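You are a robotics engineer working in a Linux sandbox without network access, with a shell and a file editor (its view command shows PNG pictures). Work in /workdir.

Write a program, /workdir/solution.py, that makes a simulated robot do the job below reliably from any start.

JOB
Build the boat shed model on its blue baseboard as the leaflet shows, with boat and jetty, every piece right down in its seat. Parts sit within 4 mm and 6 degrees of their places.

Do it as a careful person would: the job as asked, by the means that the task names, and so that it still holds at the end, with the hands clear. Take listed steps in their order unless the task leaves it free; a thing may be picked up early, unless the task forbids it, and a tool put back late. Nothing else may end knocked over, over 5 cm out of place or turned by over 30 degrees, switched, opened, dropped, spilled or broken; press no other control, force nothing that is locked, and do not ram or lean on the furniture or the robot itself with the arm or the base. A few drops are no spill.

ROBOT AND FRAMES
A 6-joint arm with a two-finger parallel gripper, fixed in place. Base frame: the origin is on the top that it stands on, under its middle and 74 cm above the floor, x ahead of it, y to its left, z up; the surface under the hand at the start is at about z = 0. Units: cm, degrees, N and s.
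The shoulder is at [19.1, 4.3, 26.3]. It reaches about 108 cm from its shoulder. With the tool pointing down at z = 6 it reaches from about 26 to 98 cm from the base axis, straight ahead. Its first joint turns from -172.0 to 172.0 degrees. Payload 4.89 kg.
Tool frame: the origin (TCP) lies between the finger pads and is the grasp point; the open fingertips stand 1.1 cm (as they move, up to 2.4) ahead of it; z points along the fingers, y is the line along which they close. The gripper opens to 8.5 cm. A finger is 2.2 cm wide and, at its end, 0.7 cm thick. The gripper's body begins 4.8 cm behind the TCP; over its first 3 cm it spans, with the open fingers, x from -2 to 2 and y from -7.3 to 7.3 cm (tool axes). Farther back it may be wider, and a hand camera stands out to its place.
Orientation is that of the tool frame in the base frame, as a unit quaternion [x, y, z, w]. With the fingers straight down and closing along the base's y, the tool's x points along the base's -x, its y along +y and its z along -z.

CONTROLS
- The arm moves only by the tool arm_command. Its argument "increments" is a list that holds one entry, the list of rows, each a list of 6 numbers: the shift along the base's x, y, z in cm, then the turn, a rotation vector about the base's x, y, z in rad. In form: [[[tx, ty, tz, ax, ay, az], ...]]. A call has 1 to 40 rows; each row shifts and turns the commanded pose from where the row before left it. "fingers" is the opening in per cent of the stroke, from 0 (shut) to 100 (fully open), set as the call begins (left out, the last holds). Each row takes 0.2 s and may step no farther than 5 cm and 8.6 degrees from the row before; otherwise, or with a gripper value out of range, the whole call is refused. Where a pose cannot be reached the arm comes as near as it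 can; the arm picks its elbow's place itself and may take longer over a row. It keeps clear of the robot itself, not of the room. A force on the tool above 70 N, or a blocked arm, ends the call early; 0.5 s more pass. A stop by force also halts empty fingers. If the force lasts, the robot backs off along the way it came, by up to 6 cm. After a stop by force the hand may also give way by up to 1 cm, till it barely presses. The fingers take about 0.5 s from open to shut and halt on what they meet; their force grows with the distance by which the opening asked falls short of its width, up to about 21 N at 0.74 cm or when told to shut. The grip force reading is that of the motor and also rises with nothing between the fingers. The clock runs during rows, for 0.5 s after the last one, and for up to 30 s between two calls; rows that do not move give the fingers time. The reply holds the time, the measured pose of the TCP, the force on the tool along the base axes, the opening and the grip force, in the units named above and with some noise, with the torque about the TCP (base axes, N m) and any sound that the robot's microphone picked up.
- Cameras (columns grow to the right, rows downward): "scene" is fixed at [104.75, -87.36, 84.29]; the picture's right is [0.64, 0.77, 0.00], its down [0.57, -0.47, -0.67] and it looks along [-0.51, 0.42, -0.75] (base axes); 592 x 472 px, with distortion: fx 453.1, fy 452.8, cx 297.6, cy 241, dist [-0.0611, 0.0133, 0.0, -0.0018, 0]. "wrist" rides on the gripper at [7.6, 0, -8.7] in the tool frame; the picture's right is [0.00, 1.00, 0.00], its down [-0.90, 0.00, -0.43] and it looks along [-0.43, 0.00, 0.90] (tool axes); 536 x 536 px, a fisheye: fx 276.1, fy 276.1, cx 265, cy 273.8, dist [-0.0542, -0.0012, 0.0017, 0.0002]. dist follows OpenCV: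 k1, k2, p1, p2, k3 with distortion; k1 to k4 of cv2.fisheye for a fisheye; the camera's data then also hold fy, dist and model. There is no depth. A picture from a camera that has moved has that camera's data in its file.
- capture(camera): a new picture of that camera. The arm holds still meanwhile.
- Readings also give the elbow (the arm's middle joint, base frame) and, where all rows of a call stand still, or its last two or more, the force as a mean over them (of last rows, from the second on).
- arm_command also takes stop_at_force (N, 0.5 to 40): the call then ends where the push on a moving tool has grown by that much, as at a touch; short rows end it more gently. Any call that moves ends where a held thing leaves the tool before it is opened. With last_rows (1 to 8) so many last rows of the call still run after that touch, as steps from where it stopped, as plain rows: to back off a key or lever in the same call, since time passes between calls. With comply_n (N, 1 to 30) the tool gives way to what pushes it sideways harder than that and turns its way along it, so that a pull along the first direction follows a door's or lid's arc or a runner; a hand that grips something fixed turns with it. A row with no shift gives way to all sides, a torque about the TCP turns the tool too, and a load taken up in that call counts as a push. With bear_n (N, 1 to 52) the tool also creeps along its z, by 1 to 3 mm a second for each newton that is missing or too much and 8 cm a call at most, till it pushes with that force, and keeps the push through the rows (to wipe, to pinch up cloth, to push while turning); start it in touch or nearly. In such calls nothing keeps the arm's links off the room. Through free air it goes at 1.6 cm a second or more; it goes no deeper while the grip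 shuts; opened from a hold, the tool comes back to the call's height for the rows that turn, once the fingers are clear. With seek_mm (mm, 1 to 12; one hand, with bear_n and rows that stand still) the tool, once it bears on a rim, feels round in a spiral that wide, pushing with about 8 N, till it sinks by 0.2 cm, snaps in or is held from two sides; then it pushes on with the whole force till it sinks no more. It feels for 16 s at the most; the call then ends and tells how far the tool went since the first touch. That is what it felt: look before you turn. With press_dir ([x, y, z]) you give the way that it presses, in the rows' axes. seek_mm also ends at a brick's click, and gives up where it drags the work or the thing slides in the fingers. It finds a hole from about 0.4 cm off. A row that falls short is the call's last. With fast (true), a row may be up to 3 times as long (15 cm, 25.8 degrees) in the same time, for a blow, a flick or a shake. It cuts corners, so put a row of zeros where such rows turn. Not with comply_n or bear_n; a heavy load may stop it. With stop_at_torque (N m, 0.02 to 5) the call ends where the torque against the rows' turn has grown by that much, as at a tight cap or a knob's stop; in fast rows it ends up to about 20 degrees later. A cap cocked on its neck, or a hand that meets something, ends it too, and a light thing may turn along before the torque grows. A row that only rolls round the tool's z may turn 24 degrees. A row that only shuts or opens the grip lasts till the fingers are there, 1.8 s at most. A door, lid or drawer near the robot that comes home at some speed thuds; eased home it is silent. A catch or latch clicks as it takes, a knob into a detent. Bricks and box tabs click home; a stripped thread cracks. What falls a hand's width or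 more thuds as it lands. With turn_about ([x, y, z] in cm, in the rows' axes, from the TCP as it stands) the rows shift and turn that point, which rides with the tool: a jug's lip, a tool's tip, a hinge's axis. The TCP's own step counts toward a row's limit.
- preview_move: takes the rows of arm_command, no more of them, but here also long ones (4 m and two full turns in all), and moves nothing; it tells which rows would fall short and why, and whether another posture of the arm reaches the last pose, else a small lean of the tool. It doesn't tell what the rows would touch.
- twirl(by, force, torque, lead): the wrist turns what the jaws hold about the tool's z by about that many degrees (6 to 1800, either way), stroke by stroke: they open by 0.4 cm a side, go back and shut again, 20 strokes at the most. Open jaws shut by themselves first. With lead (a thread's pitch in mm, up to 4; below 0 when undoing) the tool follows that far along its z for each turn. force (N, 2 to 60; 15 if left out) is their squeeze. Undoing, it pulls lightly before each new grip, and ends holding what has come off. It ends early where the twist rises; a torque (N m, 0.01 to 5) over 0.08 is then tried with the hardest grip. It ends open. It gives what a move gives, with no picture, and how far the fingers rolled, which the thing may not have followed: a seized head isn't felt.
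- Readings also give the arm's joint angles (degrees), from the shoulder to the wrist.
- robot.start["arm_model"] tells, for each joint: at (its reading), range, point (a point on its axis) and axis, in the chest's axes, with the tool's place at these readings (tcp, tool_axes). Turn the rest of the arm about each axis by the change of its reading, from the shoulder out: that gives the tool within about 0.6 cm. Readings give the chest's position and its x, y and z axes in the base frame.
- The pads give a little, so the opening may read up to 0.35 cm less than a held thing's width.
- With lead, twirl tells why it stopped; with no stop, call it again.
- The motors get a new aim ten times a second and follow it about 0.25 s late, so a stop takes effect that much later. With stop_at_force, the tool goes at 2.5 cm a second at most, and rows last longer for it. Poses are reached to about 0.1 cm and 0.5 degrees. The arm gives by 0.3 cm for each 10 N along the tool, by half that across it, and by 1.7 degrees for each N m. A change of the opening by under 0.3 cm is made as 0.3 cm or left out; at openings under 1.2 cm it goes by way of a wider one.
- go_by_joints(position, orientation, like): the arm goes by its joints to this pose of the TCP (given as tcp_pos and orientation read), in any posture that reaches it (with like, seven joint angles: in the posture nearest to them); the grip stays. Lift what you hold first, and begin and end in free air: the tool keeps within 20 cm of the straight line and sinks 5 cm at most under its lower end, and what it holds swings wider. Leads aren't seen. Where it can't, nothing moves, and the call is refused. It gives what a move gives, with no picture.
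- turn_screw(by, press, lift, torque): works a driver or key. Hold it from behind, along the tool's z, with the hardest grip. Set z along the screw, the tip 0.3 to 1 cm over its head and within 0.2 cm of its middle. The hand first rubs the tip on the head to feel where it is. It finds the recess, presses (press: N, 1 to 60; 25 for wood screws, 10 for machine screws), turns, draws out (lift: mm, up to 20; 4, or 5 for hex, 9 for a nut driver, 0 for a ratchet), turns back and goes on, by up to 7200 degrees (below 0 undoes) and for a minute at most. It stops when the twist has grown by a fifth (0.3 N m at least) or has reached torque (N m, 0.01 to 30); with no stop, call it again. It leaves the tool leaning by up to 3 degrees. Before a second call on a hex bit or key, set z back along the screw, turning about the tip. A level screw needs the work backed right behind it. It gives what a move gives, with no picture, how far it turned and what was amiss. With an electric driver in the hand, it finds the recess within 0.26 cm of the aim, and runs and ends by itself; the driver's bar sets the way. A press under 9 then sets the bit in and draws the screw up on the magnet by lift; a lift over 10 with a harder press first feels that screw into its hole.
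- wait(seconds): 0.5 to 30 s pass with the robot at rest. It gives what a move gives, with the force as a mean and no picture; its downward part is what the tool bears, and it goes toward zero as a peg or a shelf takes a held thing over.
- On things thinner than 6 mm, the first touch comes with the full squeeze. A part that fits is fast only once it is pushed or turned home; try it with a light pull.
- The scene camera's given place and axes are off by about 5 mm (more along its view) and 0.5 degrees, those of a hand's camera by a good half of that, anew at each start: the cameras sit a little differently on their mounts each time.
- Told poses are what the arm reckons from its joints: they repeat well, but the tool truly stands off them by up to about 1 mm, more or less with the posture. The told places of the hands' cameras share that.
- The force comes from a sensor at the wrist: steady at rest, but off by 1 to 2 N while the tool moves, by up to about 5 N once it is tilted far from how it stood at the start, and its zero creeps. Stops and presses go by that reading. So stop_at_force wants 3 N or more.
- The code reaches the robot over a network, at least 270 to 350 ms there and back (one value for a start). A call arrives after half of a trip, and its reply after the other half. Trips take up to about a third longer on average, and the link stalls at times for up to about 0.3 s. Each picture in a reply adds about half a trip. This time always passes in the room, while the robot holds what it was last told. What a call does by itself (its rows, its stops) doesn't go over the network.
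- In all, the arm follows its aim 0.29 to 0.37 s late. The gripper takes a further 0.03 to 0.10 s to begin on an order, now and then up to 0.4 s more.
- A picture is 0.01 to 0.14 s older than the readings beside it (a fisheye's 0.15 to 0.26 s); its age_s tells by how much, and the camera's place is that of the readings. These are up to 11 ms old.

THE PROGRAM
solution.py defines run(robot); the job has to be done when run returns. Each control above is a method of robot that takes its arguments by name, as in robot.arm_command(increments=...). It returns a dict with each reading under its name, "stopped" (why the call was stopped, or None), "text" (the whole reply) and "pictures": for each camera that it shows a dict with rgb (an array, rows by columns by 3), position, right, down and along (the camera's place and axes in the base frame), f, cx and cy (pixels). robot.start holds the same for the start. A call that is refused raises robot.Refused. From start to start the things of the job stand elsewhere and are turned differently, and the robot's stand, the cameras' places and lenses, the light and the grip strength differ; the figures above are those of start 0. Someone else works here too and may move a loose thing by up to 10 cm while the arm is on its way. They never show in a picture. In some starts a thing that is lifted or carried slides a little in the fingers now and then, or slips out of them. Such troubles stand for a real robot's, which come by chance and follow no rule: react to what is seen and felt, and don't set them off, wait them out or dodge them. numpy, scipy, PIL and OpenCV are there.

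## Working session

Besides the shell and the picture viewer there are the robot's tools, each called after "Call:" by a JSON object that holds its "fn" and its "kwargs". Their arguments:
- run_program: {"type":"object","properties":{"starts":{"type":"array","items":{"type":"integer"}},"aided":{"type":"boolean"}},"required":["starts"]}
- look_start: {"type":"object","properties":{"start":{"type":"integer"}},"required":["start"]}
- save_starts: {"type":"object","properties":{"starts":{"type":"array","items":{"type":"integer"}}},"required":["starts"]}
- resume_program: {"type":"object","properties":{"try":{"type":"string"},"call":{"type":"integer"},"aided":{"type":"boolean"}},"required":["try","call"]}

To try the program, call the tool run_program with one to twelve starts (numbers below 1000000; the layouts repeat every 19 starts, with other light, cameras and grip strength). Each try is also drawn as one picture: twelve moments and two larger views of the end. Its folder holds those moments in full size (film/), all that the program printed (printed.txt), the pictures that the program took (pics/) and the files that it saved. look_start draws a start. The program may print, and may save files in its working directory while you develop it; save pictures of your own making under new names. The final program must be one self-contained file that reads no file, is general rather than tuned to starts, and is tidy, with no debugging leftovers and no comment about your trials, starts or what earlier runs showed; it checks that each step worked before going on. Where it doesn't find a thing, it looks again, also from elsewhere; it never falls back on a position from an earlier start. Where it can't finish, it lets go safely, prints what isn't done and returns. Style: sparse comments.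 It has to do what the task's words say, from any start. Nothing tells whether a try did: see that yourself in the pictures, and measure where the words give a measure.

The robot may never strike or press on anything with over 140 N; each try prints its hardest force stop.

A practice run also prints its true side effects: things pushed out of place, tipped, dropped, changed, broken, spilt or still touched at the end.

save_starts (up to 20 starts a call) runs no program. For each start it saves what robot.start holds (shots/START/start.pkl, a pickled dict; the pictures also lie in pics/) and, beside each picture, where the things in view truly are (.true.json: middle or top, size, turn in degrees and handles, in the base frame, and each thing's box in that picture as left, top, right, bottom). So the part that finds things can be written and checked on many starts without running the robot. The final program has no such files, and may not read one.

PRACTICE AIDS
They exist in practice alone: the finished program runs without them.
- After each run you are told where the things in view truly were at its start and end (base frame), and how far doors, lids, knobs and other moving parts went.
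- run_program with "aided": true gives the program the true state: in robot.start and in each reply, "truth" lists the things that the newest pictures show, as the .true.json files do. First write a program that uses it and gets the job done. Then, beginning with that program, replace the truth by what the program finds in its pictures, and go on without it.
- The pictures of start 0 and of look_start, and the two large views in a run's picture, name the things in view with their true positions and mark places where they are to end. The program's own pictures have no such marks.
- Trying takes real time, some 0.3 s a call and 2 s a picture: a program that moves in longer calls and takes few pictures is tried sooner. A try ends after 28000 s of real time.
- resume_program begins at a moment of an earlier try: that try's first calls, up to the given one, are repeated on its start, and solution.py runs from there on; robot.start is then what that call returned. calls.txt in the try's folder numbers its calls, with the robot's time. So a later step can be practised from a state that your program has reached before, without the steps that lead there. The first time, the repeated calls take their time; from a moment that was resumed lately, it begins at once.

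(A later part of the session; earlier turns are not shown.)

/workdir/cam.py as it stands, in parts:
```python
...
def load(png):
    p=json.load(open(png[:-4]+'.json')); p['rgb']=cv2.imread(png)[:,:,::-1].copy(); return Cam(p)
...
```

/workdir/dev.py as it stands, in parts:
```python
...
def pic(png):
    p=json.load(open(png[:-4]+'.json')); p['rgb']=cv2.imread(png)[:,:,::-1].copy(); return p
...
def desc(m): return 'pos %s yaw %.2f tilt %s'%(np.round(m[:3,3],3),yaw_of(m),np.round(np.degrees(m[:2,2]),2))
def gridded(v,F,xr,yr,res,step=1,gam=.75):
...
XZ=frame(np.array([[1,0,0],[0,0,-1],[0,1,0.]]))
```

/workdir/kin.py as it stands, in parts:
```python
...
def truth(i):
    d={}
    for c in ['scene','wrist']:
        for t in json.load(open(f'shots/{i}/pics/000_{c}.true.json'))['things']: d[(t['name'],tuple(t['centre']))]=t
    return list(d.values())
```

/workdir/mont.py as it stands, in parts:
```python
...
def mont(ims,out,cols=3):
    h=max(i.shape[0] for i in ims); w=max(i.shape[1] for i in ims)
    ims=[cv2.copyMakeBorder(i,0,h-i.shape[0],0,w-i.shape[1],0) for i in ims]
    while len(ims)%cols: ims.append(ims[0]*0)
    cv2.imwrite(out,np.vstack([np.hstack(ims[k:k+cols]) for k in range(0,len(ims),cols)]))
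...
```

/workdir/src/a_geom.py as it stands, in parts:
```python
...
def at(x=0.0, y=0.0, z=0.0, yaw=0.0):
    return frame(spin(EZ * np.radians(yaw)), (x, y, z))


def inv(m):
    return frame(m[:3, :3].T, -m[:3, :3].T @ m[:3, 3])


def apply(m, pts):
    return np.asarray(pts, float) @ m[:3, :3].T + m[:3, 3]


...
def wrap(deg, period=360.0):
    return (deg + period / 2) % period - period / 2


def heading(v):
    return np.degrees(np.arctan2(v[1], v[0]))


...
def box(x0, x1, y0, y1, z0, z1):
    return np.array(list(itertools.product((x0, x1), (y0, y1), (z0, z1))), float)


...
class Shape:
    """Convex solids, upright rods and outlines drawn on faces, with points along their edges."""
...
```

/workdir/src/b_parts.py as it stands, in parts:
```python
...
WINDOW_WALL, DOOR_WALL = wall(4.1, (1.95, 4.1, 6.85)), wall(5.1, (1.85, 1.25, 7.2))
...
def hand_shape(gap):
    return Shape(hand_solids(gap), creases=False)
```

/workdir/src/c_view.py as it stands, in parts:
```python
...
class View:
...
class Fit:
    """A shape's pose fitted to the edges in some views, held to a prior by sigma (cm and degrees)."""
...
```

```bash
cd /workdir; cat dev.py mont.py exp/e2.py exp/dbg.py kin.py; ls runs/006_start16 runs/006_start16/pics; nproc; free -g
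```

```text
import json,glob,pickle,sys,os
src=''.join(open(f).read() for f in sorted(glob.glob('/workdir/src/*.py')))
exec(compile(src,'core','exec'))
np.set_printoptions(precision=3,suppress=True,linewidth=160)
from mont import mont
def pic(png):
    p=json.load(open(png[:-4]+'.json')); p['rgb']=cv2.imread(png)[:,:,::-1].copy(); return p
def overlay(v,items,sc=4,pad=20,others=(),gam=.75,dots=True):
    es=[Edges(v,s,p,others) for s,p in items]; es=[e for e in es if e.count]
    uv=np.vstack([e.uv for e in es]); lo=np.maximum(uv.min(0)-pad,0).astype(int); hi=np.minimum(uv.max(0)+pad,v.size).astype(int)
    im=v.img[lo[1]:hi[1],lo[0]:hi[0],::-1]; im=(255*(im/255)**gam).astype(np.uint8)
    if sc>20: sc=sc/max(im.shape[:2])
    im=cv2.resize(im,None,fx=sc,fy=sc,interpolation=cv2.INTER_CUBIC)
    for e in es if dots else ():
        f,w=e.peaks(np.zeros(e.count),1.5)
        for u,ff,ww in zip(e.uv,f,w):
            q=((u-lo+.5)*sc-.5)*16
            cv2.circle(im,(int(q[0]),int(q[1])),20,(0,255,0) if (ww>.2 and abs(ff)<.8) else (255,0,255),-1,cv2.LINE_AA,4)
    return im
def desc(m): return 'pos %s yaw %.2f tilt %s'%(np.round(m[:3,3],3),yaw_of(m),np.round(np.degrees(m[:2,2]),2))
def gridded(v,F,xr,yr,res,step=1,gam=.75):
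    xs=np.arange(xr[0],xr[1],res); ys=np.arange(yr[1],yr[0],-res)
    P=apply(F,np.stack(np.broadcast_arrays(xs[None,:],ys[:,None],0.),-1)); uv=v.project(P).astype(np.float32)
    im=cv2.remap(v.img,uv[...,0],uv[...,1],cv2.INTER_CUBIC).clip(0,255)[:,:,::-1]; im=(255*(im/255.)**gam).astype(np.uint8).copy()
    for x in np.arange(np.ceil(xr[0]),xr[1],step):
        for y in np.arange(np.ceil(yr[0]),yr[1],step):
            cv2.circle(im,(int(round((x-xr[0])/res)),int(round((yr[1]-y)/res))),1,(0,0,255) if (x%5 or y%5) else (0,255,255),-1)
        cv2.putText(im,'%g'%x,(int((x-xr[0])/res)-8,12),0,.4,(255,255,255),1)
    for y in np.arange(np.ceil(yr[0]),yr[1],step): cv2.putText(im,'%g'%y,(2,int((yr[1]-y)/res)+4),0,.4,(255,255,255),1)
    return im
XZ=frame(np.array([[1,0,0],[0,0,-1],[0,1,0.]]))
import sys,glob,cv2,numpy as np
def mont(ims,out,cols=3):
    h=max(i.shape[0] for i in ims); w=max(i.shape[1] for i in ims)
    ims=[cv2.copyMakeBorder(i,0,h-i.shape[0],0,w-i.shape[1],0) for i in ims]
    while len(ims)%cols: ims.append(ims[0]*0)
    cv2.imwrite(out,np.vstack([np.hstack(ims[k:k+cols]) for k in range(0,len(ims),cols)]))
if __name__=='__main__':
    d,a,b=sys.argv[1],int(sys.argv[2]),int(sys.argv[3]); sc=float(sys.argv[4]) if len(sys.argv)>4 else 1; cols=int(sys.argv[5]) if len(sys.argv)>5 else 3
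    fs=sorted(glob.glob(d+'/pics/*wrist.png'))[a:b]; ims=[]
    for f in fs:
        i=cv2.imread(f)[:440]; i=cv2.resize(i,None,fx=sc,fy=sc,interpolation=cv2.INTER_CUBIC); i=(255*(i/255.)**.8).astype(np.uint8)
        cv2.putText(i,f.split('/')[-1][:4],(3,20),0,.7,(0,255,255),2); ims.append(i)
    mont(ims,'tmp/o.png',cols)

import pickle
def run(robot):
    b=Builder(robot); a=b.arm; log=[]
    look=a.look
    def look2():
        v=look(); log.append((a.pose,a.gap)); return v
    a.look=look2
    b.calibrate(); b.survey(); a.look_scene()
    tr={t['name']:t for t in robot.start['truth']}
    for name in ('model rowing boat','model jetty'):
        t=tr[name]; c=np.array(t['centre'])
        if np.hypot(c[0]-6,c[1])>95.2: continue
        for turn,pitch,back in ((-100,0,0),(-50,25,3),(0,25,3),(0,35,0),(50,25,3),(100,0,0),(-20,-15,0)):
            p=pitched(upright((c[0],c[1],c[2]),heading(b.outward(c))+180+turn),pitch); p=p@frame(pos=(0,0,-7))
            while not a.reaches(p): p=shifted(p,-b.outward(c)*.5)
            hi=shifted(p,EZ*8)
            while not a.reaches(hi): hi=shifted(hi,-b.outward(c)*.5)
            if name=='model jetty' or pitch>0: p[2,3]=max(p[2,3],11 if pitch else 9)
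            while not a.reaches(p): p=shifted(p,-b.outward(c)*.5)
            a.go(hi,p,rest=2,stop_at_force=None) if 0 else a.go(hi,p,rest=2); a.look(); a.go(hi)
    pickle.dump((log,a.mount,b.board),open('log.pkl','wb'))

np.set_printoptions(precision=3,suppress=True,linewidth=160)
def desc(m): return 'pos %s yaw %.2f tilt %s'%(np.round(m[:3,3],3),yaw_of(m),np.round(np.degrees(m[:2,2]),2))
import numpy as np,pickle,json
from scipy.spatial.transform import Rotation as Rot
def truth(i):
    d={}
    for c in ['scene','wrist']:
        for t in json.load(open(f'shots/{i}/pics/000_{c}.true.json'))['things']: d[(t['name'],tuple(t['centre']))]=t
    return list(d.values())
runs/006_start16:
calls.txt
film
film.png
log.pkl
pics
printed.txt
solution.py

runs/006_start16/pics:
000_scene.json
000_scene.png
000_wrist.json
000_wrist.png
002_scene.json
002_scene.png
004_wrist.json
004_wrist.png
007_wrist.json
007_wrist.png
009_wrist.json
009_wrist.png
012_wrist.json
012_wrist.png
014_wrist.json
014_wrist.png
017_wrist.json
017_wrist.png
019_wrist.json
019_wrist.png
022_wrist.json
022_wrist.png
025_wrist.json
025_wrist.png
027_wrist.json
027_wrist.png
030_wrist.json
030_wrist.png
031_scene.json
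031_scene.png
033_wrist.json
033_wrist.png
037_wrist.json
037_wrist.png
041_wrist.json
041_wrist.png
045_wrist.json
045_wrist.png
049_wrist.json
049_wrist.png
053_wrist.json
053_wrist.png
057_wrist.json
057_wrist.png
2
               total        used        free      shared  buff/cache   available
Mem:               3           0           3           0           0           3
Swap:              0           0           0
```

```bash
cd /workdir; python3 - <<'E'
import cv2,numpy as np
from mont import mont
ims=[cv2.imread(f'runs/006_start16/pics/{n}_scene.png') for n in ('000','002','031')]
mont(ims,'tmp/o.png',3)
E
cat runs/006_start16/calls.txt | cut -c1-150 | head -70; cat runs/006_start16/printed.txt
```

```text
1 1.2 s arm_command
2 1.5 s capture
3 4.8 s arm_command
4 5.3 s capture
5 11.0 s arm_command
6 11.3 s capture
7 15.3 s arm_command
8 15.6 s capture
9 19.9 s arm_command
10 20.2 s capture
11 24.6 s arm_command
12 24.8 s capture
13 27.8 s arm_command
14 28.1 s capture
15 32.5 s arm_command
16 32.9 s capture
17 37.0 s arm_command
18 37.3 s capture
19 39.6 s arm_command
20 39.9 s capture
21 42.9 s arm_command
22 43.2 s capture
23 46.5 s arm_command
24 46.8 s capture
25 47.3 s capture
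26 50.8 s arm_command
27 51.1 s capture
28 52.8 s arm_command
29 56.3 s arm_command
30 56.6 s capture
31 58.3 s arm_command
32 61.8 s arm_command
33 62.1 s capture
34 63.8 s arm_command
35 65.9 s arm_command
36 66.2 s capture
37 67.9 s arm_command
38 71.4 s arm_command
39 71.7 s capture
40 73.5 s arm_command
41 77.0 s arm_command
42 77.3 s capture
43 79.1 s arm_command
44 84.7 s arm_command
45 85.0 s capture
46 86.7 s arm_command
calib pos [ 34.512 -50.121   3.019] yaw 142.71 tilt [-0.17 -0.14] 0.255971004715823 [-0.259 -0.028  0.334 -0.005 -0.003  0.007]
```

View /workdir/tmp/o.png

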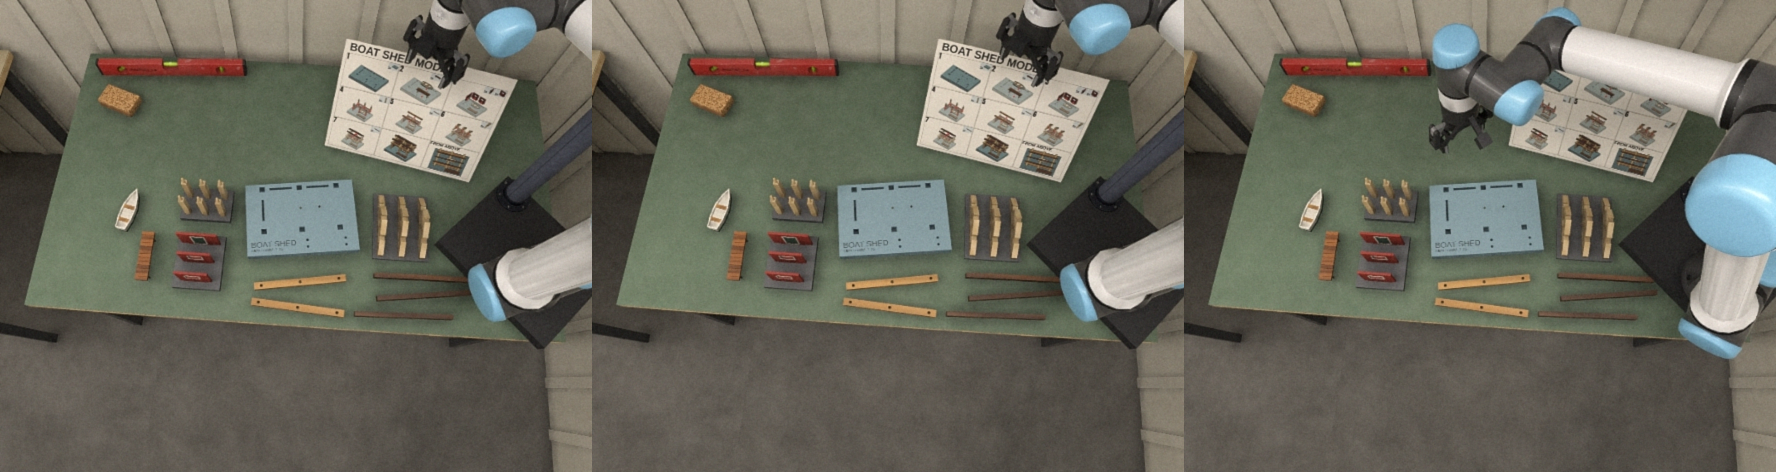

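View /workdir/runs/006_start16/film.png

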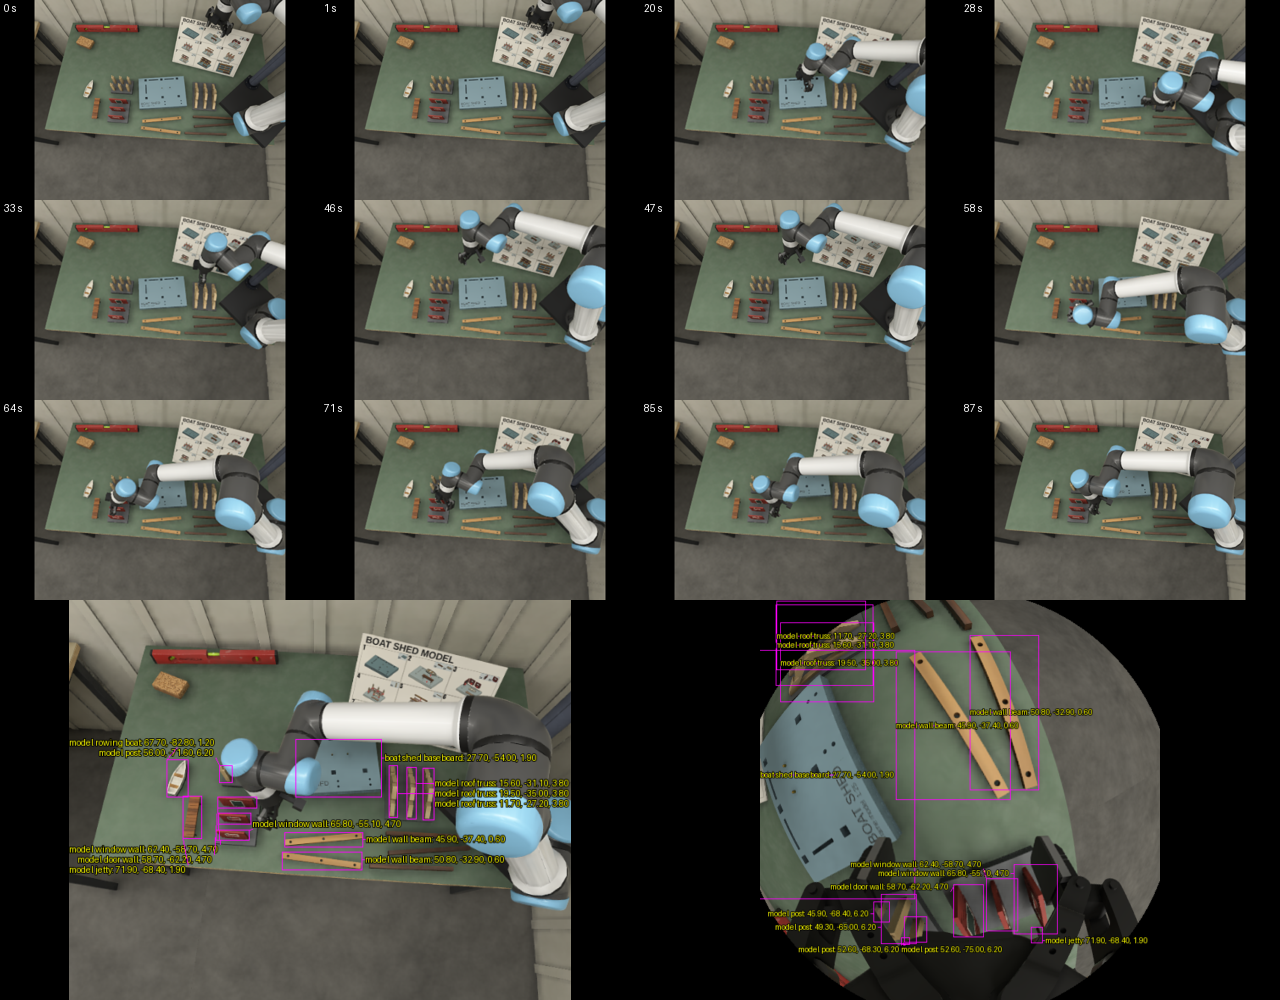

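```bash
cd /workdir; ls runs/006_start8/pics/*wrist.png | wc -l; python3 mont.py runs/006_start8 12 19 1 4
```

```text
26
```

View /workdir/tmp/o.png

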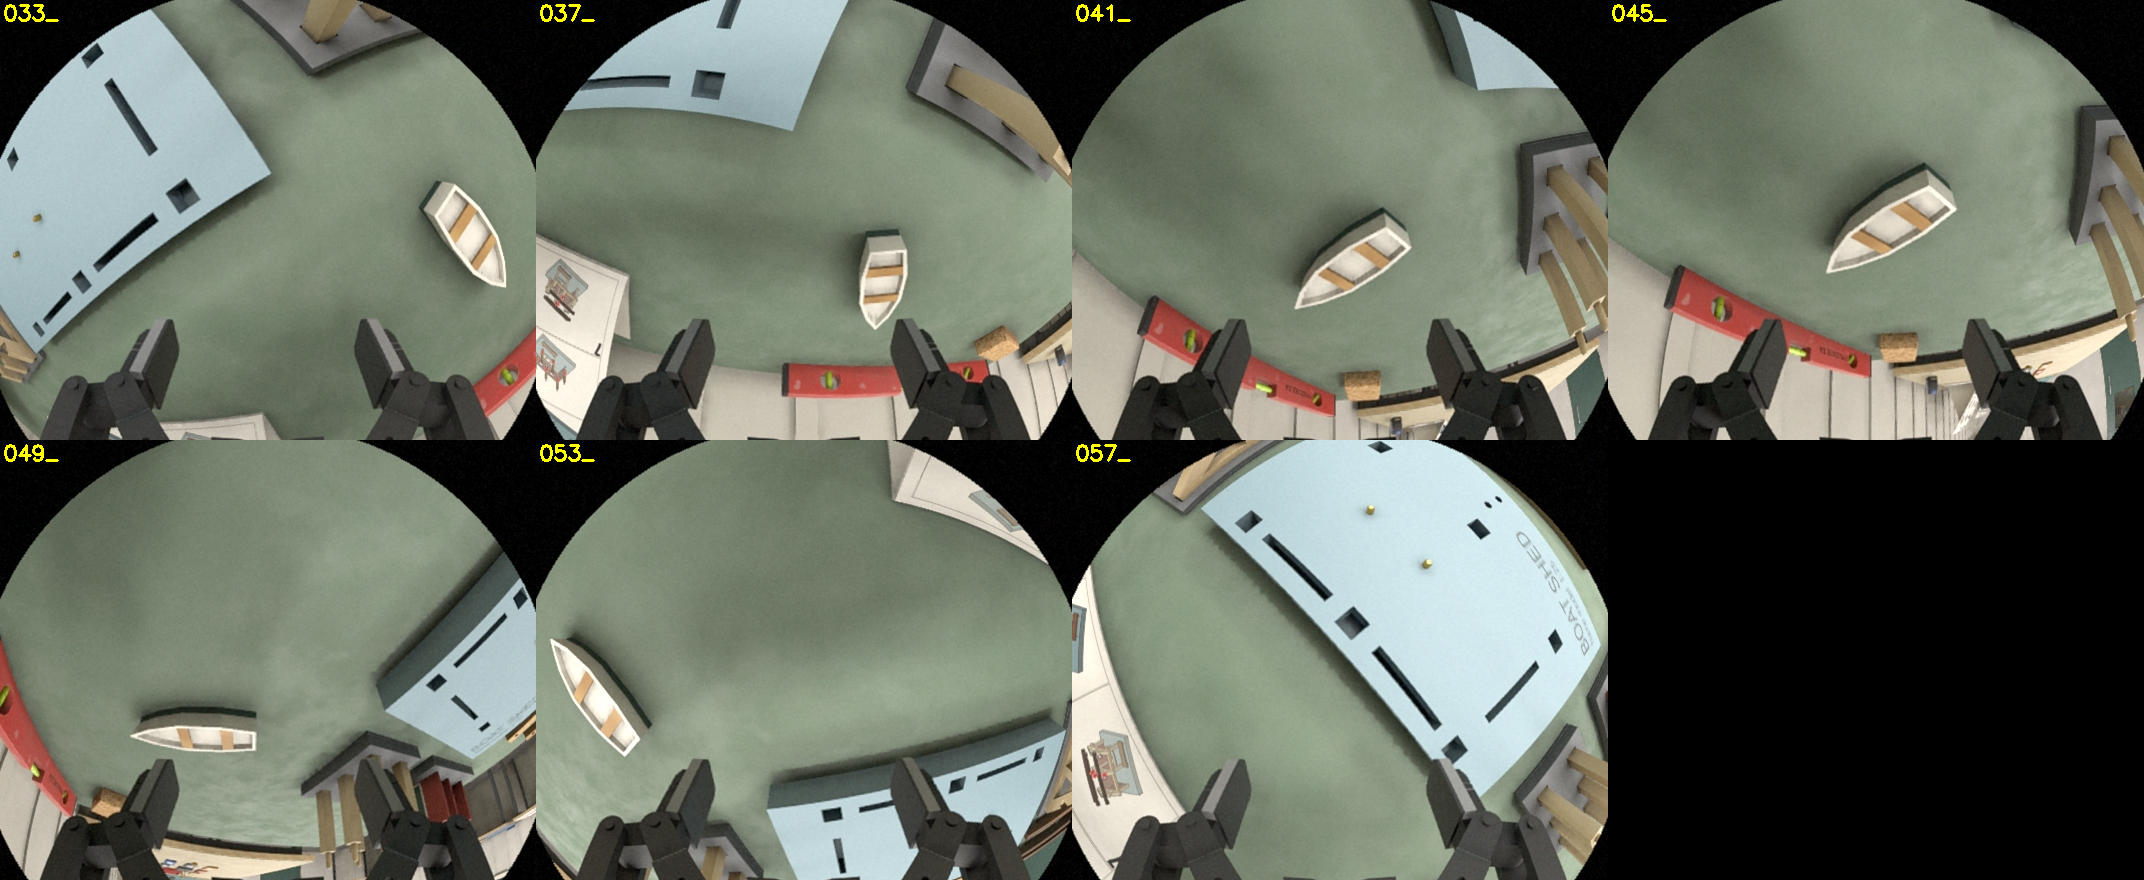

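```bash
cd /workdir; cat >> dev.py <<'E'
def load_views(d):
    log,mount,board=pickle.load(open(d+'/log.pkl','rb'))[:3]
    fs=sorted(glob.glob(d+'/pics/*wrist.png'))[1:]
    vs=[]
    for f,(p,g) in zip(fs,log):
        v=View(pic(f),mount,[(hand_shape(round(g,1)),p)]); v.tool=p; v.name=f[-13:-10]; vs.append(v)
    return vs,board
E
cat > t7.py <<'E'
from dev import *
from kin import truth
vs,board=load_views('runs/006_start8')
for t in truth(8):
    if 'boat' in t['name'] or 'jetty' in t['name']: print(t)
t=[t for t in truth(8) if 'rowing' in t['name']][0]
B=at(*t['centre'][:2],0,t.get('turn',t.get('yaw',0)) if 'turn' in t or 'yaw' in t else [v for k,v in t.items() if 'deg' in k][0])
ims=[gridded(v,B@at(z=2.3),(-7.5,7.5),(-4,4),0.02) for v in vs[11:17]]
mont(ims,'tmp/o.png',2)
E
python3 t7.py
```

```text
{'name': 'boat shed baseboard', 'centre': [34.6, -49.6, 1.9], 'size': [29.0, 20.0, 3.7], 'yaw': 130.0, 'tilt': 0, 'foot_top_z': [0.0, 3.7], 'box': [19, 66, 198, 299]}
{'name': 'model rowing boat', 'centre': [35.1, -83.6, 1.2], 'size': [11.9, 3.8, 2.3], 'yaw': -113.0, 'tilt': 0, 'foot_top_z': [0.0, 2.3], 'box': [-22, 206, 11, 243]}
{'name': 'model jetty', 'centre': [72.6, -67.7, 1.9], 'size': [12.9, 3.2, 3.8], 'yaw': -180.0, 'tilt': 0, 'foot_top_z': [0.0, 3.8], 'box': [54, 342, 83, 381]}
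```

View /workdir/tmp/o.png

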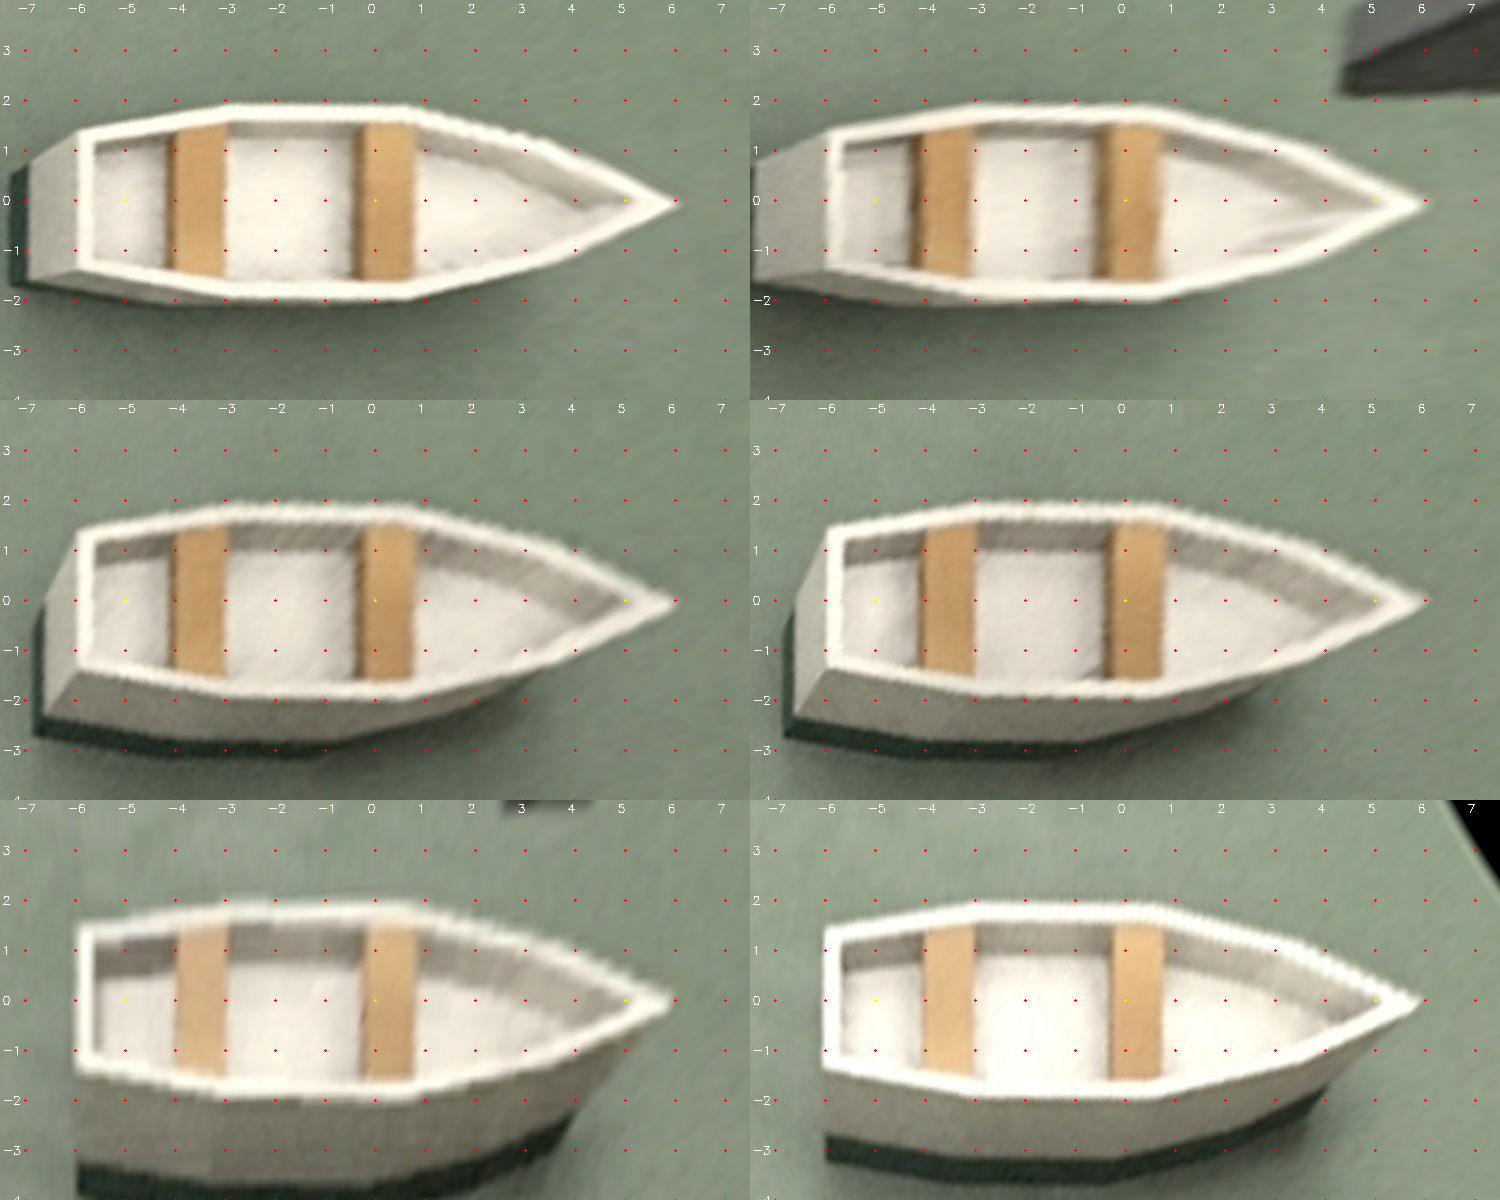

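```bash
cd /workdir; cat > t7.py <<'E'
from dev import *
from kin import truth
vs,board=load_views('runs/006_start8')
t=[t for t in truth(8) if 'jetty' in t['name']][0]
B=at(*t['centre'][:2],0,t['yaw'])
ims=[gridded(v,B@at(z=3.8),(-7.5,7.5),(-4,4),0.025) for v in vs[18:25]]
t=[t for t in truth(8) if 'rowing' in t['name']][0]
B=at(*t['centre'][:2],0,t['yaw'])
ims+=[gridded(v,B@at(y=-1.9)@XZ,(-7.5,7.5),(-2,6),0.025) for v in vs[15:17]]
mont(ims,'tmp/o.png',3)
E
python3 t7.py
```

```text
(no output)
```

View /workdir/tmp/o.png

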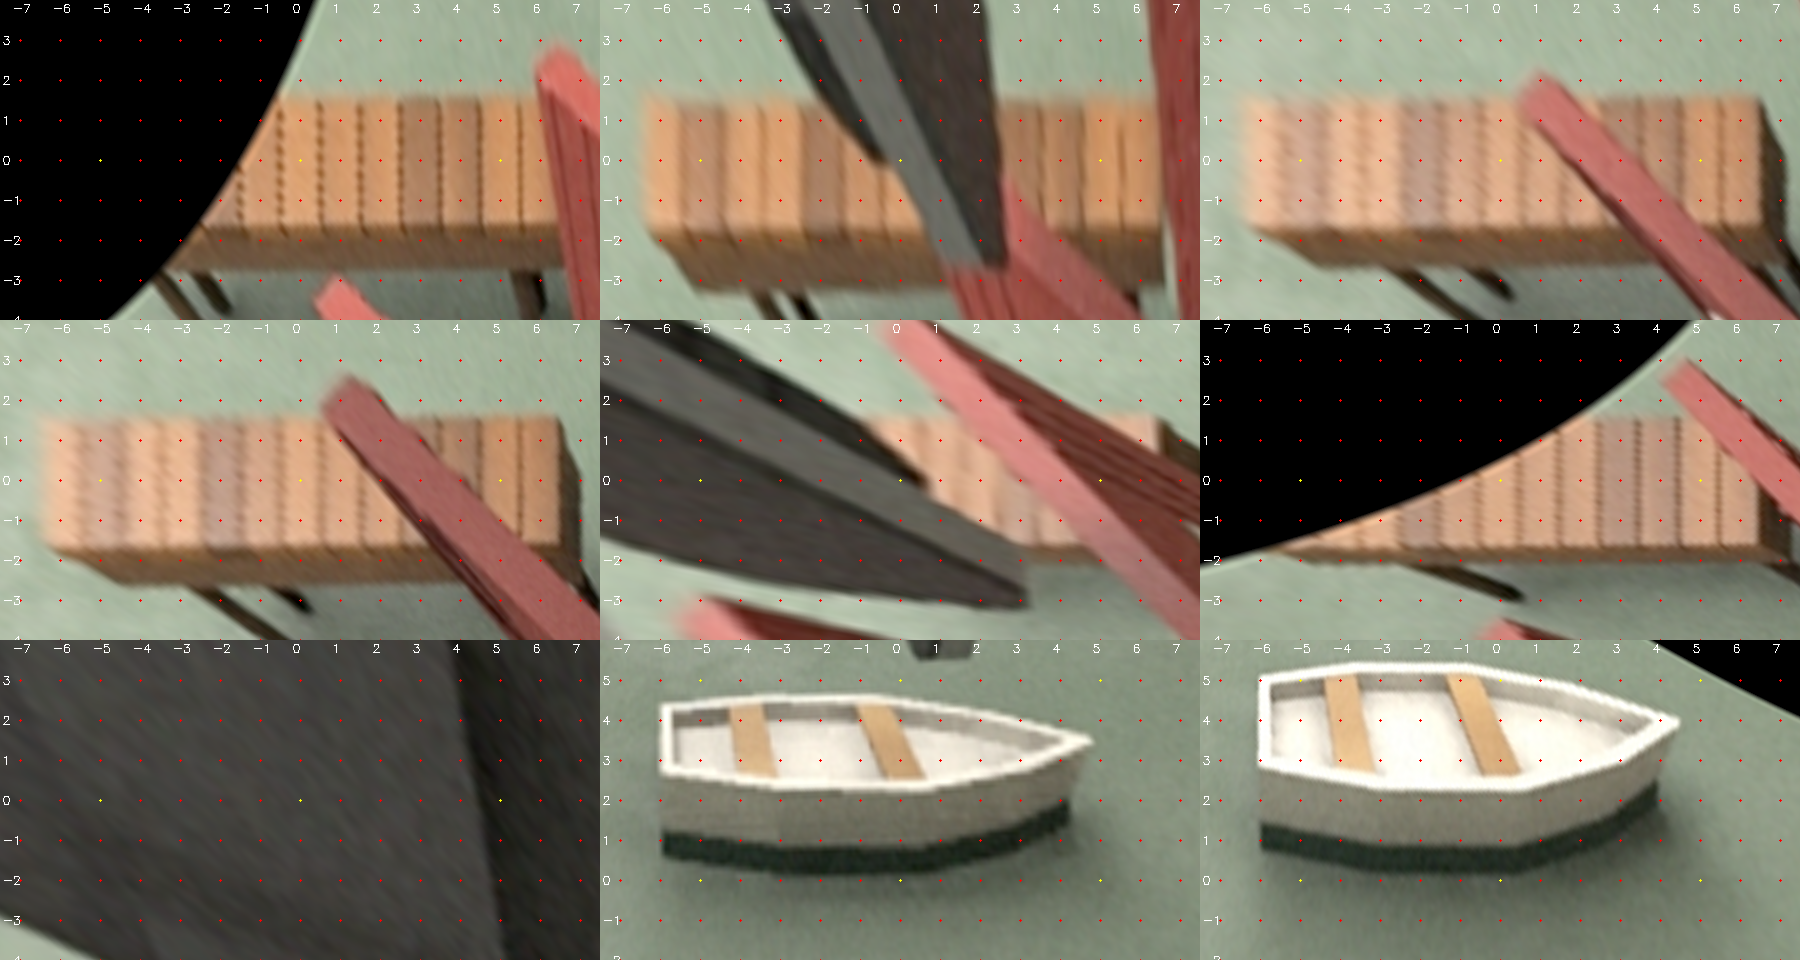

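```bash
cd /workdir; cat > t7.py <<'E'
from dev import *
from kin import truth
vs,board=load_views('runs/006_start8')
t=[t for t in truth(8) if 'jetty' in t['name']][0]
B=at(*t['centre'][:2],0,t['yaw'])
ims=[gridded(v,B@at(y=-1.6)@XZ,(-7.5,7.5),(-1,5),0.02) for v in (vs[18],vs[19],vs[21])]
ims+=[gridded(v,B@at(y=-.9)@XZ,(-7.5,7.5),(-1,5),0.02) for v in (vs[18],vs[19],vs[21])]
mont(ims,'tmp/o.png',2)
def boat(k0,bow0,zb,k1,floor,th):
    top=[(-5.95,1.4),(-2.95,1.9),(0.65,1.9),(3.55,1.15),(5.95,0)]
    def loop(o,z): return [(x,y,z) for x,y in o]+[(x,-y,z) for x,y in o[-2::-1]]
    def lvl(z):
        s=z/2.3; k=k0+(1-k0)*s; b=bow0+(5.95-bow0)*s
        return [(x if x<1 else 0.65+(x-.65)*(b-.65)/5.3,y*k) for x,y in top]
    inner=[(-5.65,1.15),(-2.93,1.6),(0.61,1.6),(3.45,.87),(5.25,0)]
    hull=np.array(loop(top,2.3)+loop(lvl(0),0))
    loops=[loop(top,2.3),loop(inner,2.3),loop(lvl(0),0),loop(lvl(zb),zb)]
    return Shape([hull],loops=loops,creases=False,step=.2)
t=[t for t in truth(8) if 'rowing' in t['name']][0]
B=at(*t['centre'][:2],0,t['yaw'])
for k0,bow0,zb in itertools.product((.8,.85,.9,.95,1),(5,5.3,5.6,5.95),(.6,.7,.8)):
    f=Fit(vs[11:17],boat(k0,bow0,zb,0,0,0),B,(1,1,.01,.01,.01,3))
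    if f.score>.8: print(k0,bow0,zb,f.score,f.count,desc(inv(B)@f.pose))
E
python3 t7.py
```

```text
0.8 5 0.6 0.8257978558540344 2177 pos [-0.021 -0.06   0.04 ] yaw -0.61 tilt [-0. -0.]
0.8 5 0.7 0.81165611743927 2173 pos [-0.012 -0.058  0.034] yaw -0.64 tilt [-0. -0.]
0.8 5.3 0.6 0.8330854177474976 2129 pos [-0.019 -0.058  0.036] yaw -0.61 tilt [-0. -0.]
0.8 5.3 0.7 0.8242538571357727 2130 pos [-0.013 -0.056  0.034] yaw -0.61 tilt [-0. -0.]
0.8 5.3 0.8 0.8189771175384521 2112 pos [-0.024 -0.056  0.035] yaw -0.62 tilt [-0. -0.]
0.8 5.6 0.6 0.8243622183799744 2125 pos [-0.02  -0.058  0.037] yaw -0.60 tilt [-0. -0.]
0.8 5.6 0.7 0.8187737464904785 2127 pos [-0.014 -0.056  0.035] yaw -0.59 tilt [-0. -0.]
0.8 5.6 0.8 0.8148542642593384 2114 pos [-0.026 -0.057  0.036] yaw -0.62 tilt [-0. -0.]
0.8 5.95 0.6 0.8258751630783081 2119 pos [-0.019 -0.058  0.037] yaw -0.62 tilt [-0. -0.]
0.8 5.95 0.7 0.815539538860321 2125 pos [-0.014 -0.057  0.035] yaw -0.61 tilt [-0. -0.]
0.8 5.95 0.8 0.811987042427063 2112 pos [-0.025 -0.057  0.036] yaw -0.62 tilt [-0. -0.]
0.85 5 0.6 0.8224610686302185 2155 pos [-0.022 -0.056  0.04 ] yaw -0.57 tilt [-0. -0.]
0.85 5 0.7 0.8455401062965393 2155 pos [-0.014 -0.059  0.036] yaw -0.59 tilt [-0. -0.]
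0.85 5 0.8 0.8178611397743225 2139 pos [-0.022 -0.058  0.032] yaw -0.64 tilt [-0. -0.]
0.85 5.3 0.6 0.820364773273468 2208 pos [-0.018 -0.054  0.036] yaw -0.58 tilt [-0. -0.]
0.85 5.3 0.7 0.8565547466278076 2202 pos [-0.013 -0.057  0.035] yaw -0.57 tilt [-0. -0.]
0.85 5.3 0.8 0.828029215335846 2185 pos [-0.022 -0.057  0.03 ] yaw -0.63 tilt [-0. -0.]
0.85 5.6 0.6 0.8197841644287109 2152 pos [-0.02  -0.056  0.038] yaw -0.59 tilt [-0. -0.]
0.85 5.6 0.7 0.8481900095939636 2158 pos [-0.014 -0.058  0.035] yaw -0.57 tilt [-0. -0.]
0.85 5.6 0.8 0.8229280710220337 2143 pos [-0.024 -0.057  0.034] yaw -0.59 tilt [-0. -0.]
0.85 5.95 0.6 0.8195141553878784 2145 pos [-0.018 -0.056  0.037] yaw -0.61 tilt [-0. -0.]
0.85 5.95 0.7 0.8442929983139038 2154 pos [-0.013 -0.059  0.035] yaw -0.60 tilt [-0. -0.]
0.85 5.95 0.8 0.8183841109275818 2142 pos [-0.024 -0.057  0.034] yaw -0.60 tilt [-0. -0.]
0.9 5 0.6 0.8517780900001526 2139 pos [-0.016 -0.059  0.033] yaw -0.58 tilt [-0. -0.]
0.9 5 0.7 0.9160505533218384 2133 pos [-0.014 -0.059  0.038] yaw -0.58 tilt [-0. -0.]
0.9 5 0.8 0.9240684509277344 2123 pos [-0.024 -0.063  0.033] yaw -0.59 tilt [-0. -0.]
0.9 5.3 0.6 0.8378515243530273 2240 pos [-0.017 -0.056  0.032] yaw -0.55 tilt [-0. -0.]
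0.9 5.3 0.7 0.9144648909568787 2236 pos [-0.016 -0.056  0.038] yaw -0.53 tilt [-0. -0.]
0.9 5.3 0.8 0.9283148646354675 2227 pos [-0.025 -0.06   0.033] yaw -0.54 tilt [-0. -0.]
0.9 5.6 0.6 0.8325563073158264 2220 pos [-0.019 -0.058  0.036] yaw -0.54 tilt [-0. -0.]
0.9 5.6 0.7 0.9039846062660217 2212 pos [-0.017 -0.057  0.04 ] yaw -0.53 tilt [-0. -0.]
0.9 5.6 0.8 0.919309675693512 2203 pos [-0.027 -0.061  0.036] yaw -0.52 tilt [-0. -0.]
0.9 5.95 0.6 0.8457494378089905 2180 pos [-0.019 -0.058  0.036] yaw -0.56 tilt [-0. -0.]
0.9 5.95 0.7 0.9075139164924622 2176 pos [-0.016 -0.059  0.039] yaw -0.55 tilt [-0. -0.]
0.9 5.95 0.8 0.9162660837173462 2171 pos [-0.026 -0.062  0.035] yaw -0.55 tilt [-0. -0.]
0.95 5 0.6 0.8444768190383911 2150 pos [-0.015 -0.052  0.036] yaw -0.65 tilt [-0.   -0.01]
0.95 5 0.7 0.8915167450904846 2144 pos [-0.012 -0.051  0.038] yaw -0.67 tilt [-0.   -0.01]
0.95 5 0.8 0.935589611530304 2141 pos [-0.023 -0.051  0.036] yaw -0.68 tilt [-0.   -0.01]
0.95 5.3 0.6 0.8428061604499817 2184 pos [-0.018 -0.051  0.037] yaw -0.62 tilt [-0.   -0.01]
0.95 5.3 0.7 0.8900391459465027 2182 pos [-0.013 -0.05   0.039] yaw -0.63 tilt [-0.   -0.01]
0.95 5.3 0.8 0.9398349523544312 2177 pos [-0.025 -0.049  0.037] yaw -0.64 tilt [-0.   -0.01]
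0.95 5.6 0.6 0.8015621900558472 2280 pos [-0.018 -0.052  0.038] yaw -0.63 tilt [-0.   -0.01]
0.95 5.6 0.7 0.8455737829208374 2280 pos [-0.014 -0.051  0.041] yaw -0.64 tilt [-0.   -0.01]
0.95 5.6 0.8 0.908041775226593 2279 pos [-0.027 -0.049  0.04 ] yaw -0.61 tilt [-0.   -0.01]
0.95 5.95 0.6 0.8100371956825256 2232 pos [-0.017 -0.052  0.037] yaw -0.64 tilt [-0.   -0.01]
0.95 5.95 0.7 0.8556637763977051 2222 pos [-0.013 -0.051  0.039] yaw -0.65 tilt [-0.   -0.01]
0.95 5.95 0.8 0.9044992327690125 2219 pos [-0.025 -0.05   0.038] yaw -0.65 tilt [-0.   -0.01]
1 5 0.8 0.8311479091644287 2152 pos [-0.023 -0.053  0.038] yaw -0.67 tilt [-0. -0.]
1 5.3 0.8 0.827309787273407 2168 pos [-0.025 -0.053  0.039] yaw -0.65 tilt [-0. -0.]
1 5.6 0.8 0.8009614944458008 2220 pos [-0.024 -0.054  0.039] yaw -0.66 tilt [-0. -0.]
```

View /workdir/tmp/o.png

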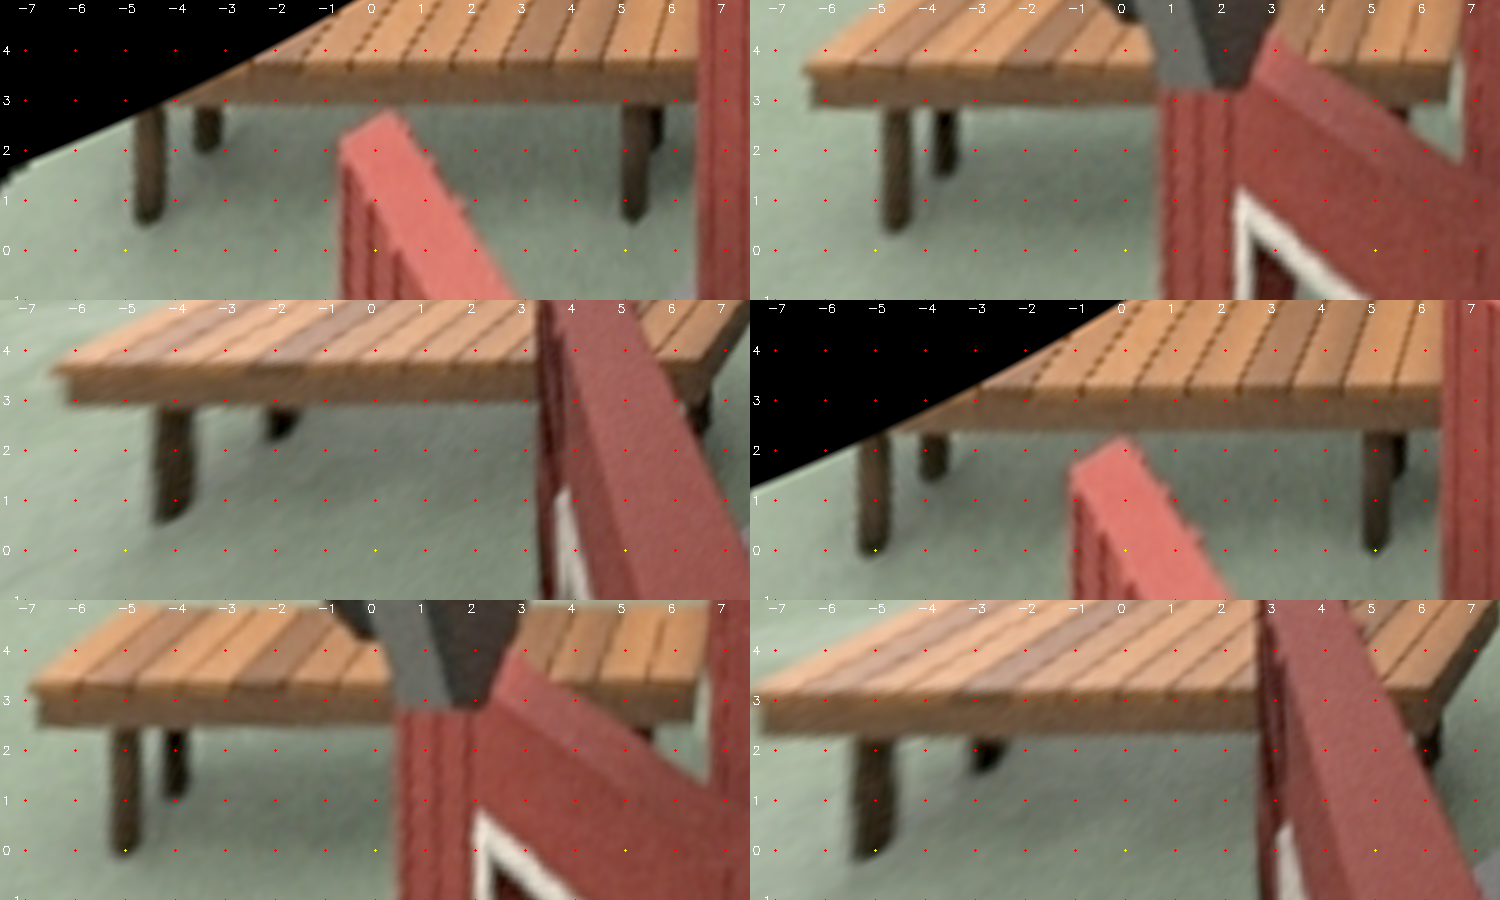

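```bash
cd /workdir; cat > t7.py <<'E'
from dev import *
from kin import truth
vs,board=load_views('runs/006_start8')
t=[t for t in truth(8) if 'jetty' in t['name']][0]
B=at(*t['centre'][:2],0,t['yaw'])
oth=[((DOOR_WALL if 'door' in t['name'] else WINDOW_WALL),at(*t['centre'][:2],.5,t['yaw'])) for t in truth(8) if t['name'].endswith('wall')]
res=[]
for hx,hy,z0,r in itertools.product((6.2,6.3,6.45),(1.4,1.5,1.6),(2.6,2.8,3.0),(.3,)):
    J=Shape([box(-6.45,6.45,-1.6,1.6,3.6,3.8),box(-hx,hx,-hy,hy,z0,3.65)],rods=[(x,y,r,0.2,z0) for x in (-5,5) for y in (-.9,.9)],step=.2)
    f=Fit(vs[18:24],J,B,(1,1,.01,.01,.01,3),oth)
    res.append((f.score,hx,hy,z0,r,desc(inv(B)@f.pose)))
for r in sorted(res)[::-1][:5]: print(r)
for i in range(19):
    s=pickle.load(open(f'shots/{i}/start.pkl','rb')); m=s['arm_model']; sh=np.array(m['point'][0])+s['chest position']
    o='%2d sh %s'%(i,sh)
    for n in ('rowing','jetty'):
        t=[t for t in truth(i) if n in t['name']]
        if not t: o+=' | none'; continue
        t=t[0]; c=np.array(t['centre']); T=apply(inv(at(yaw=135)),c)
        o+=' | %s r %.1f rel %4.0f uv %.0f %.0f'%(n,np.hypot(*(c-sh)[:2]),wrap(t['yaw']-heading(c-sh)),T[0],T[1])
    print(o)
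E
python3 t7.py
```

```text
(0.898692786693573, 6.45, 1.6, 3.0, 0.3, 'pos [ 0.022 -0.02  -0.02 ] yaw 0.33 tilt [-0.01 -0.  ]')
(0.8356807231903076, 6.3, 1.6, 3.0, 0.3, 'pos [ 0.021 -0.022 -0.016] yaw 0.32 tilt [-0.01 -0.  ]')
(0.8317144513130188, 6.2, 1.6, 3.0, 0.3, 'pos [ 0.017 -0.021 -0.017] yaw 0.33 tilt [-0.01 -0.  ]')
(0.8018628358840942, 6.45, 1.6, 2.8, 0.3, 'pos [ 0.003  0.008 -0.015] yaw 0.27 tilt [-0.01  0.  ]')
(0.7971406579017639, 6.45, 1.5, 2.8, 0.3, 'pos [ 0.001  0.006 -0.016] yaw 0.32 tilt [-0.01 -0.  ]')
 0 sh [ 5.99  0.   26.28] | rowing r 95.9 rel   90 uv -98 17 | jetty r 96.8 rel   43 uv -101 3
 1 sh [ 6.01  0.   26.3 ] | rowing r 99.8 rel    9 uv -100 22 | jetty r 103.7 rel  -47 uv -107 9
 2 sh [ 6.    0.   26.29] | rowing r 98.0 rel  -14 uv -100 16 | jetty r 97.9 rel  -95 uv -102 1
 3 sh [ 6.02  0.   26.31] | rowing r 98.2 rel -115 uv -101 15 | jetty r 102.2 rel   44 uv -106 -5
 4 sh [ 5.99 -0.01 26.31] | rowing r 98.2 rel   73 uv -101 12 | jetty r 101.4 rel    1 uv -106 -8
 5 sh [ 6.01 -0.01 26.29] | rowing r 103.2 rel  -90 uv -105 19 | jetty r 96.6 rel  101 uv -101 -9
 6 sh [ 6.   -0.01 26.31] | rowing r 95.3 rel   34 uv -95 25 | jetty r 96.3 rel  -83 uv -100 1
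 7 sh [ 6.    0.01 26.3 ] | rowing r 104.3 rel  -62 uv -106 20 | jetty r 104.4 rel  156 uv -109 -3
 8 sh [ 6.01  0.   26.31] | rowing r 88.5 rel  -42 uv -84 34 | jetty r 95.0 rel -135 uv -99 -3
 9 sh [ 6.    0.01 26.31] | rowing r 105.1 rel    9 uv -109 8 | jetty r 99.2 rel   78 uv -103 -3
10 sh [ 6.    0.01 26.3 ] | rowing r 100.7 rel -113 uv -103 16 | jetty r 95.8 rel -177 uv -100 -1
11 sh [ 6.01 -0.01 26.3 ] | rowing r 103.3 rel   -7 uv -106 13 | jetty r 102.1 rel  119 uv -106 -1
12 sh [ 6.01  0.   26.3 ] | rowing r 97.2 rel  -90 uv -101 8 | jetty r 105.8 rel  -59 uv -110 -4
13 sh [ 6.    0.01 26.3 ] | rowing r 103.4 rel  109 uv -106 11 | jetty r 97.2 rel  169 uv -101 -4
14 sh [ 5.97  0.01 26.3 ] | rowing r 101.0 rel  162 uv -104 13 | jetty r 102.0 rel   34 uv -106 2
15 sh [ 6.01  0.01 26.29] | rowing r 98.5 rel  143 uv -101 12 | jetty r 101.1 rel   33 uv -105 -6
16 sh [ 6.    0.01 26.28] | rowing r 103.3 rel  -94 uv -106 11 | jetty r 95.0 rel   92 uv -99 -2
17 sh [ 6.01 -0.01 26.3 ] | rowing r 101.9 rel  153 uv -102 24 | jetty r 100.3 rel -116 uv -104 6
18 sh [ 6.   0.  26.3] | rowing r 96.5 rel -108 uv -94 30 | jetty r 97.2 rel -133 uv -101 4
```

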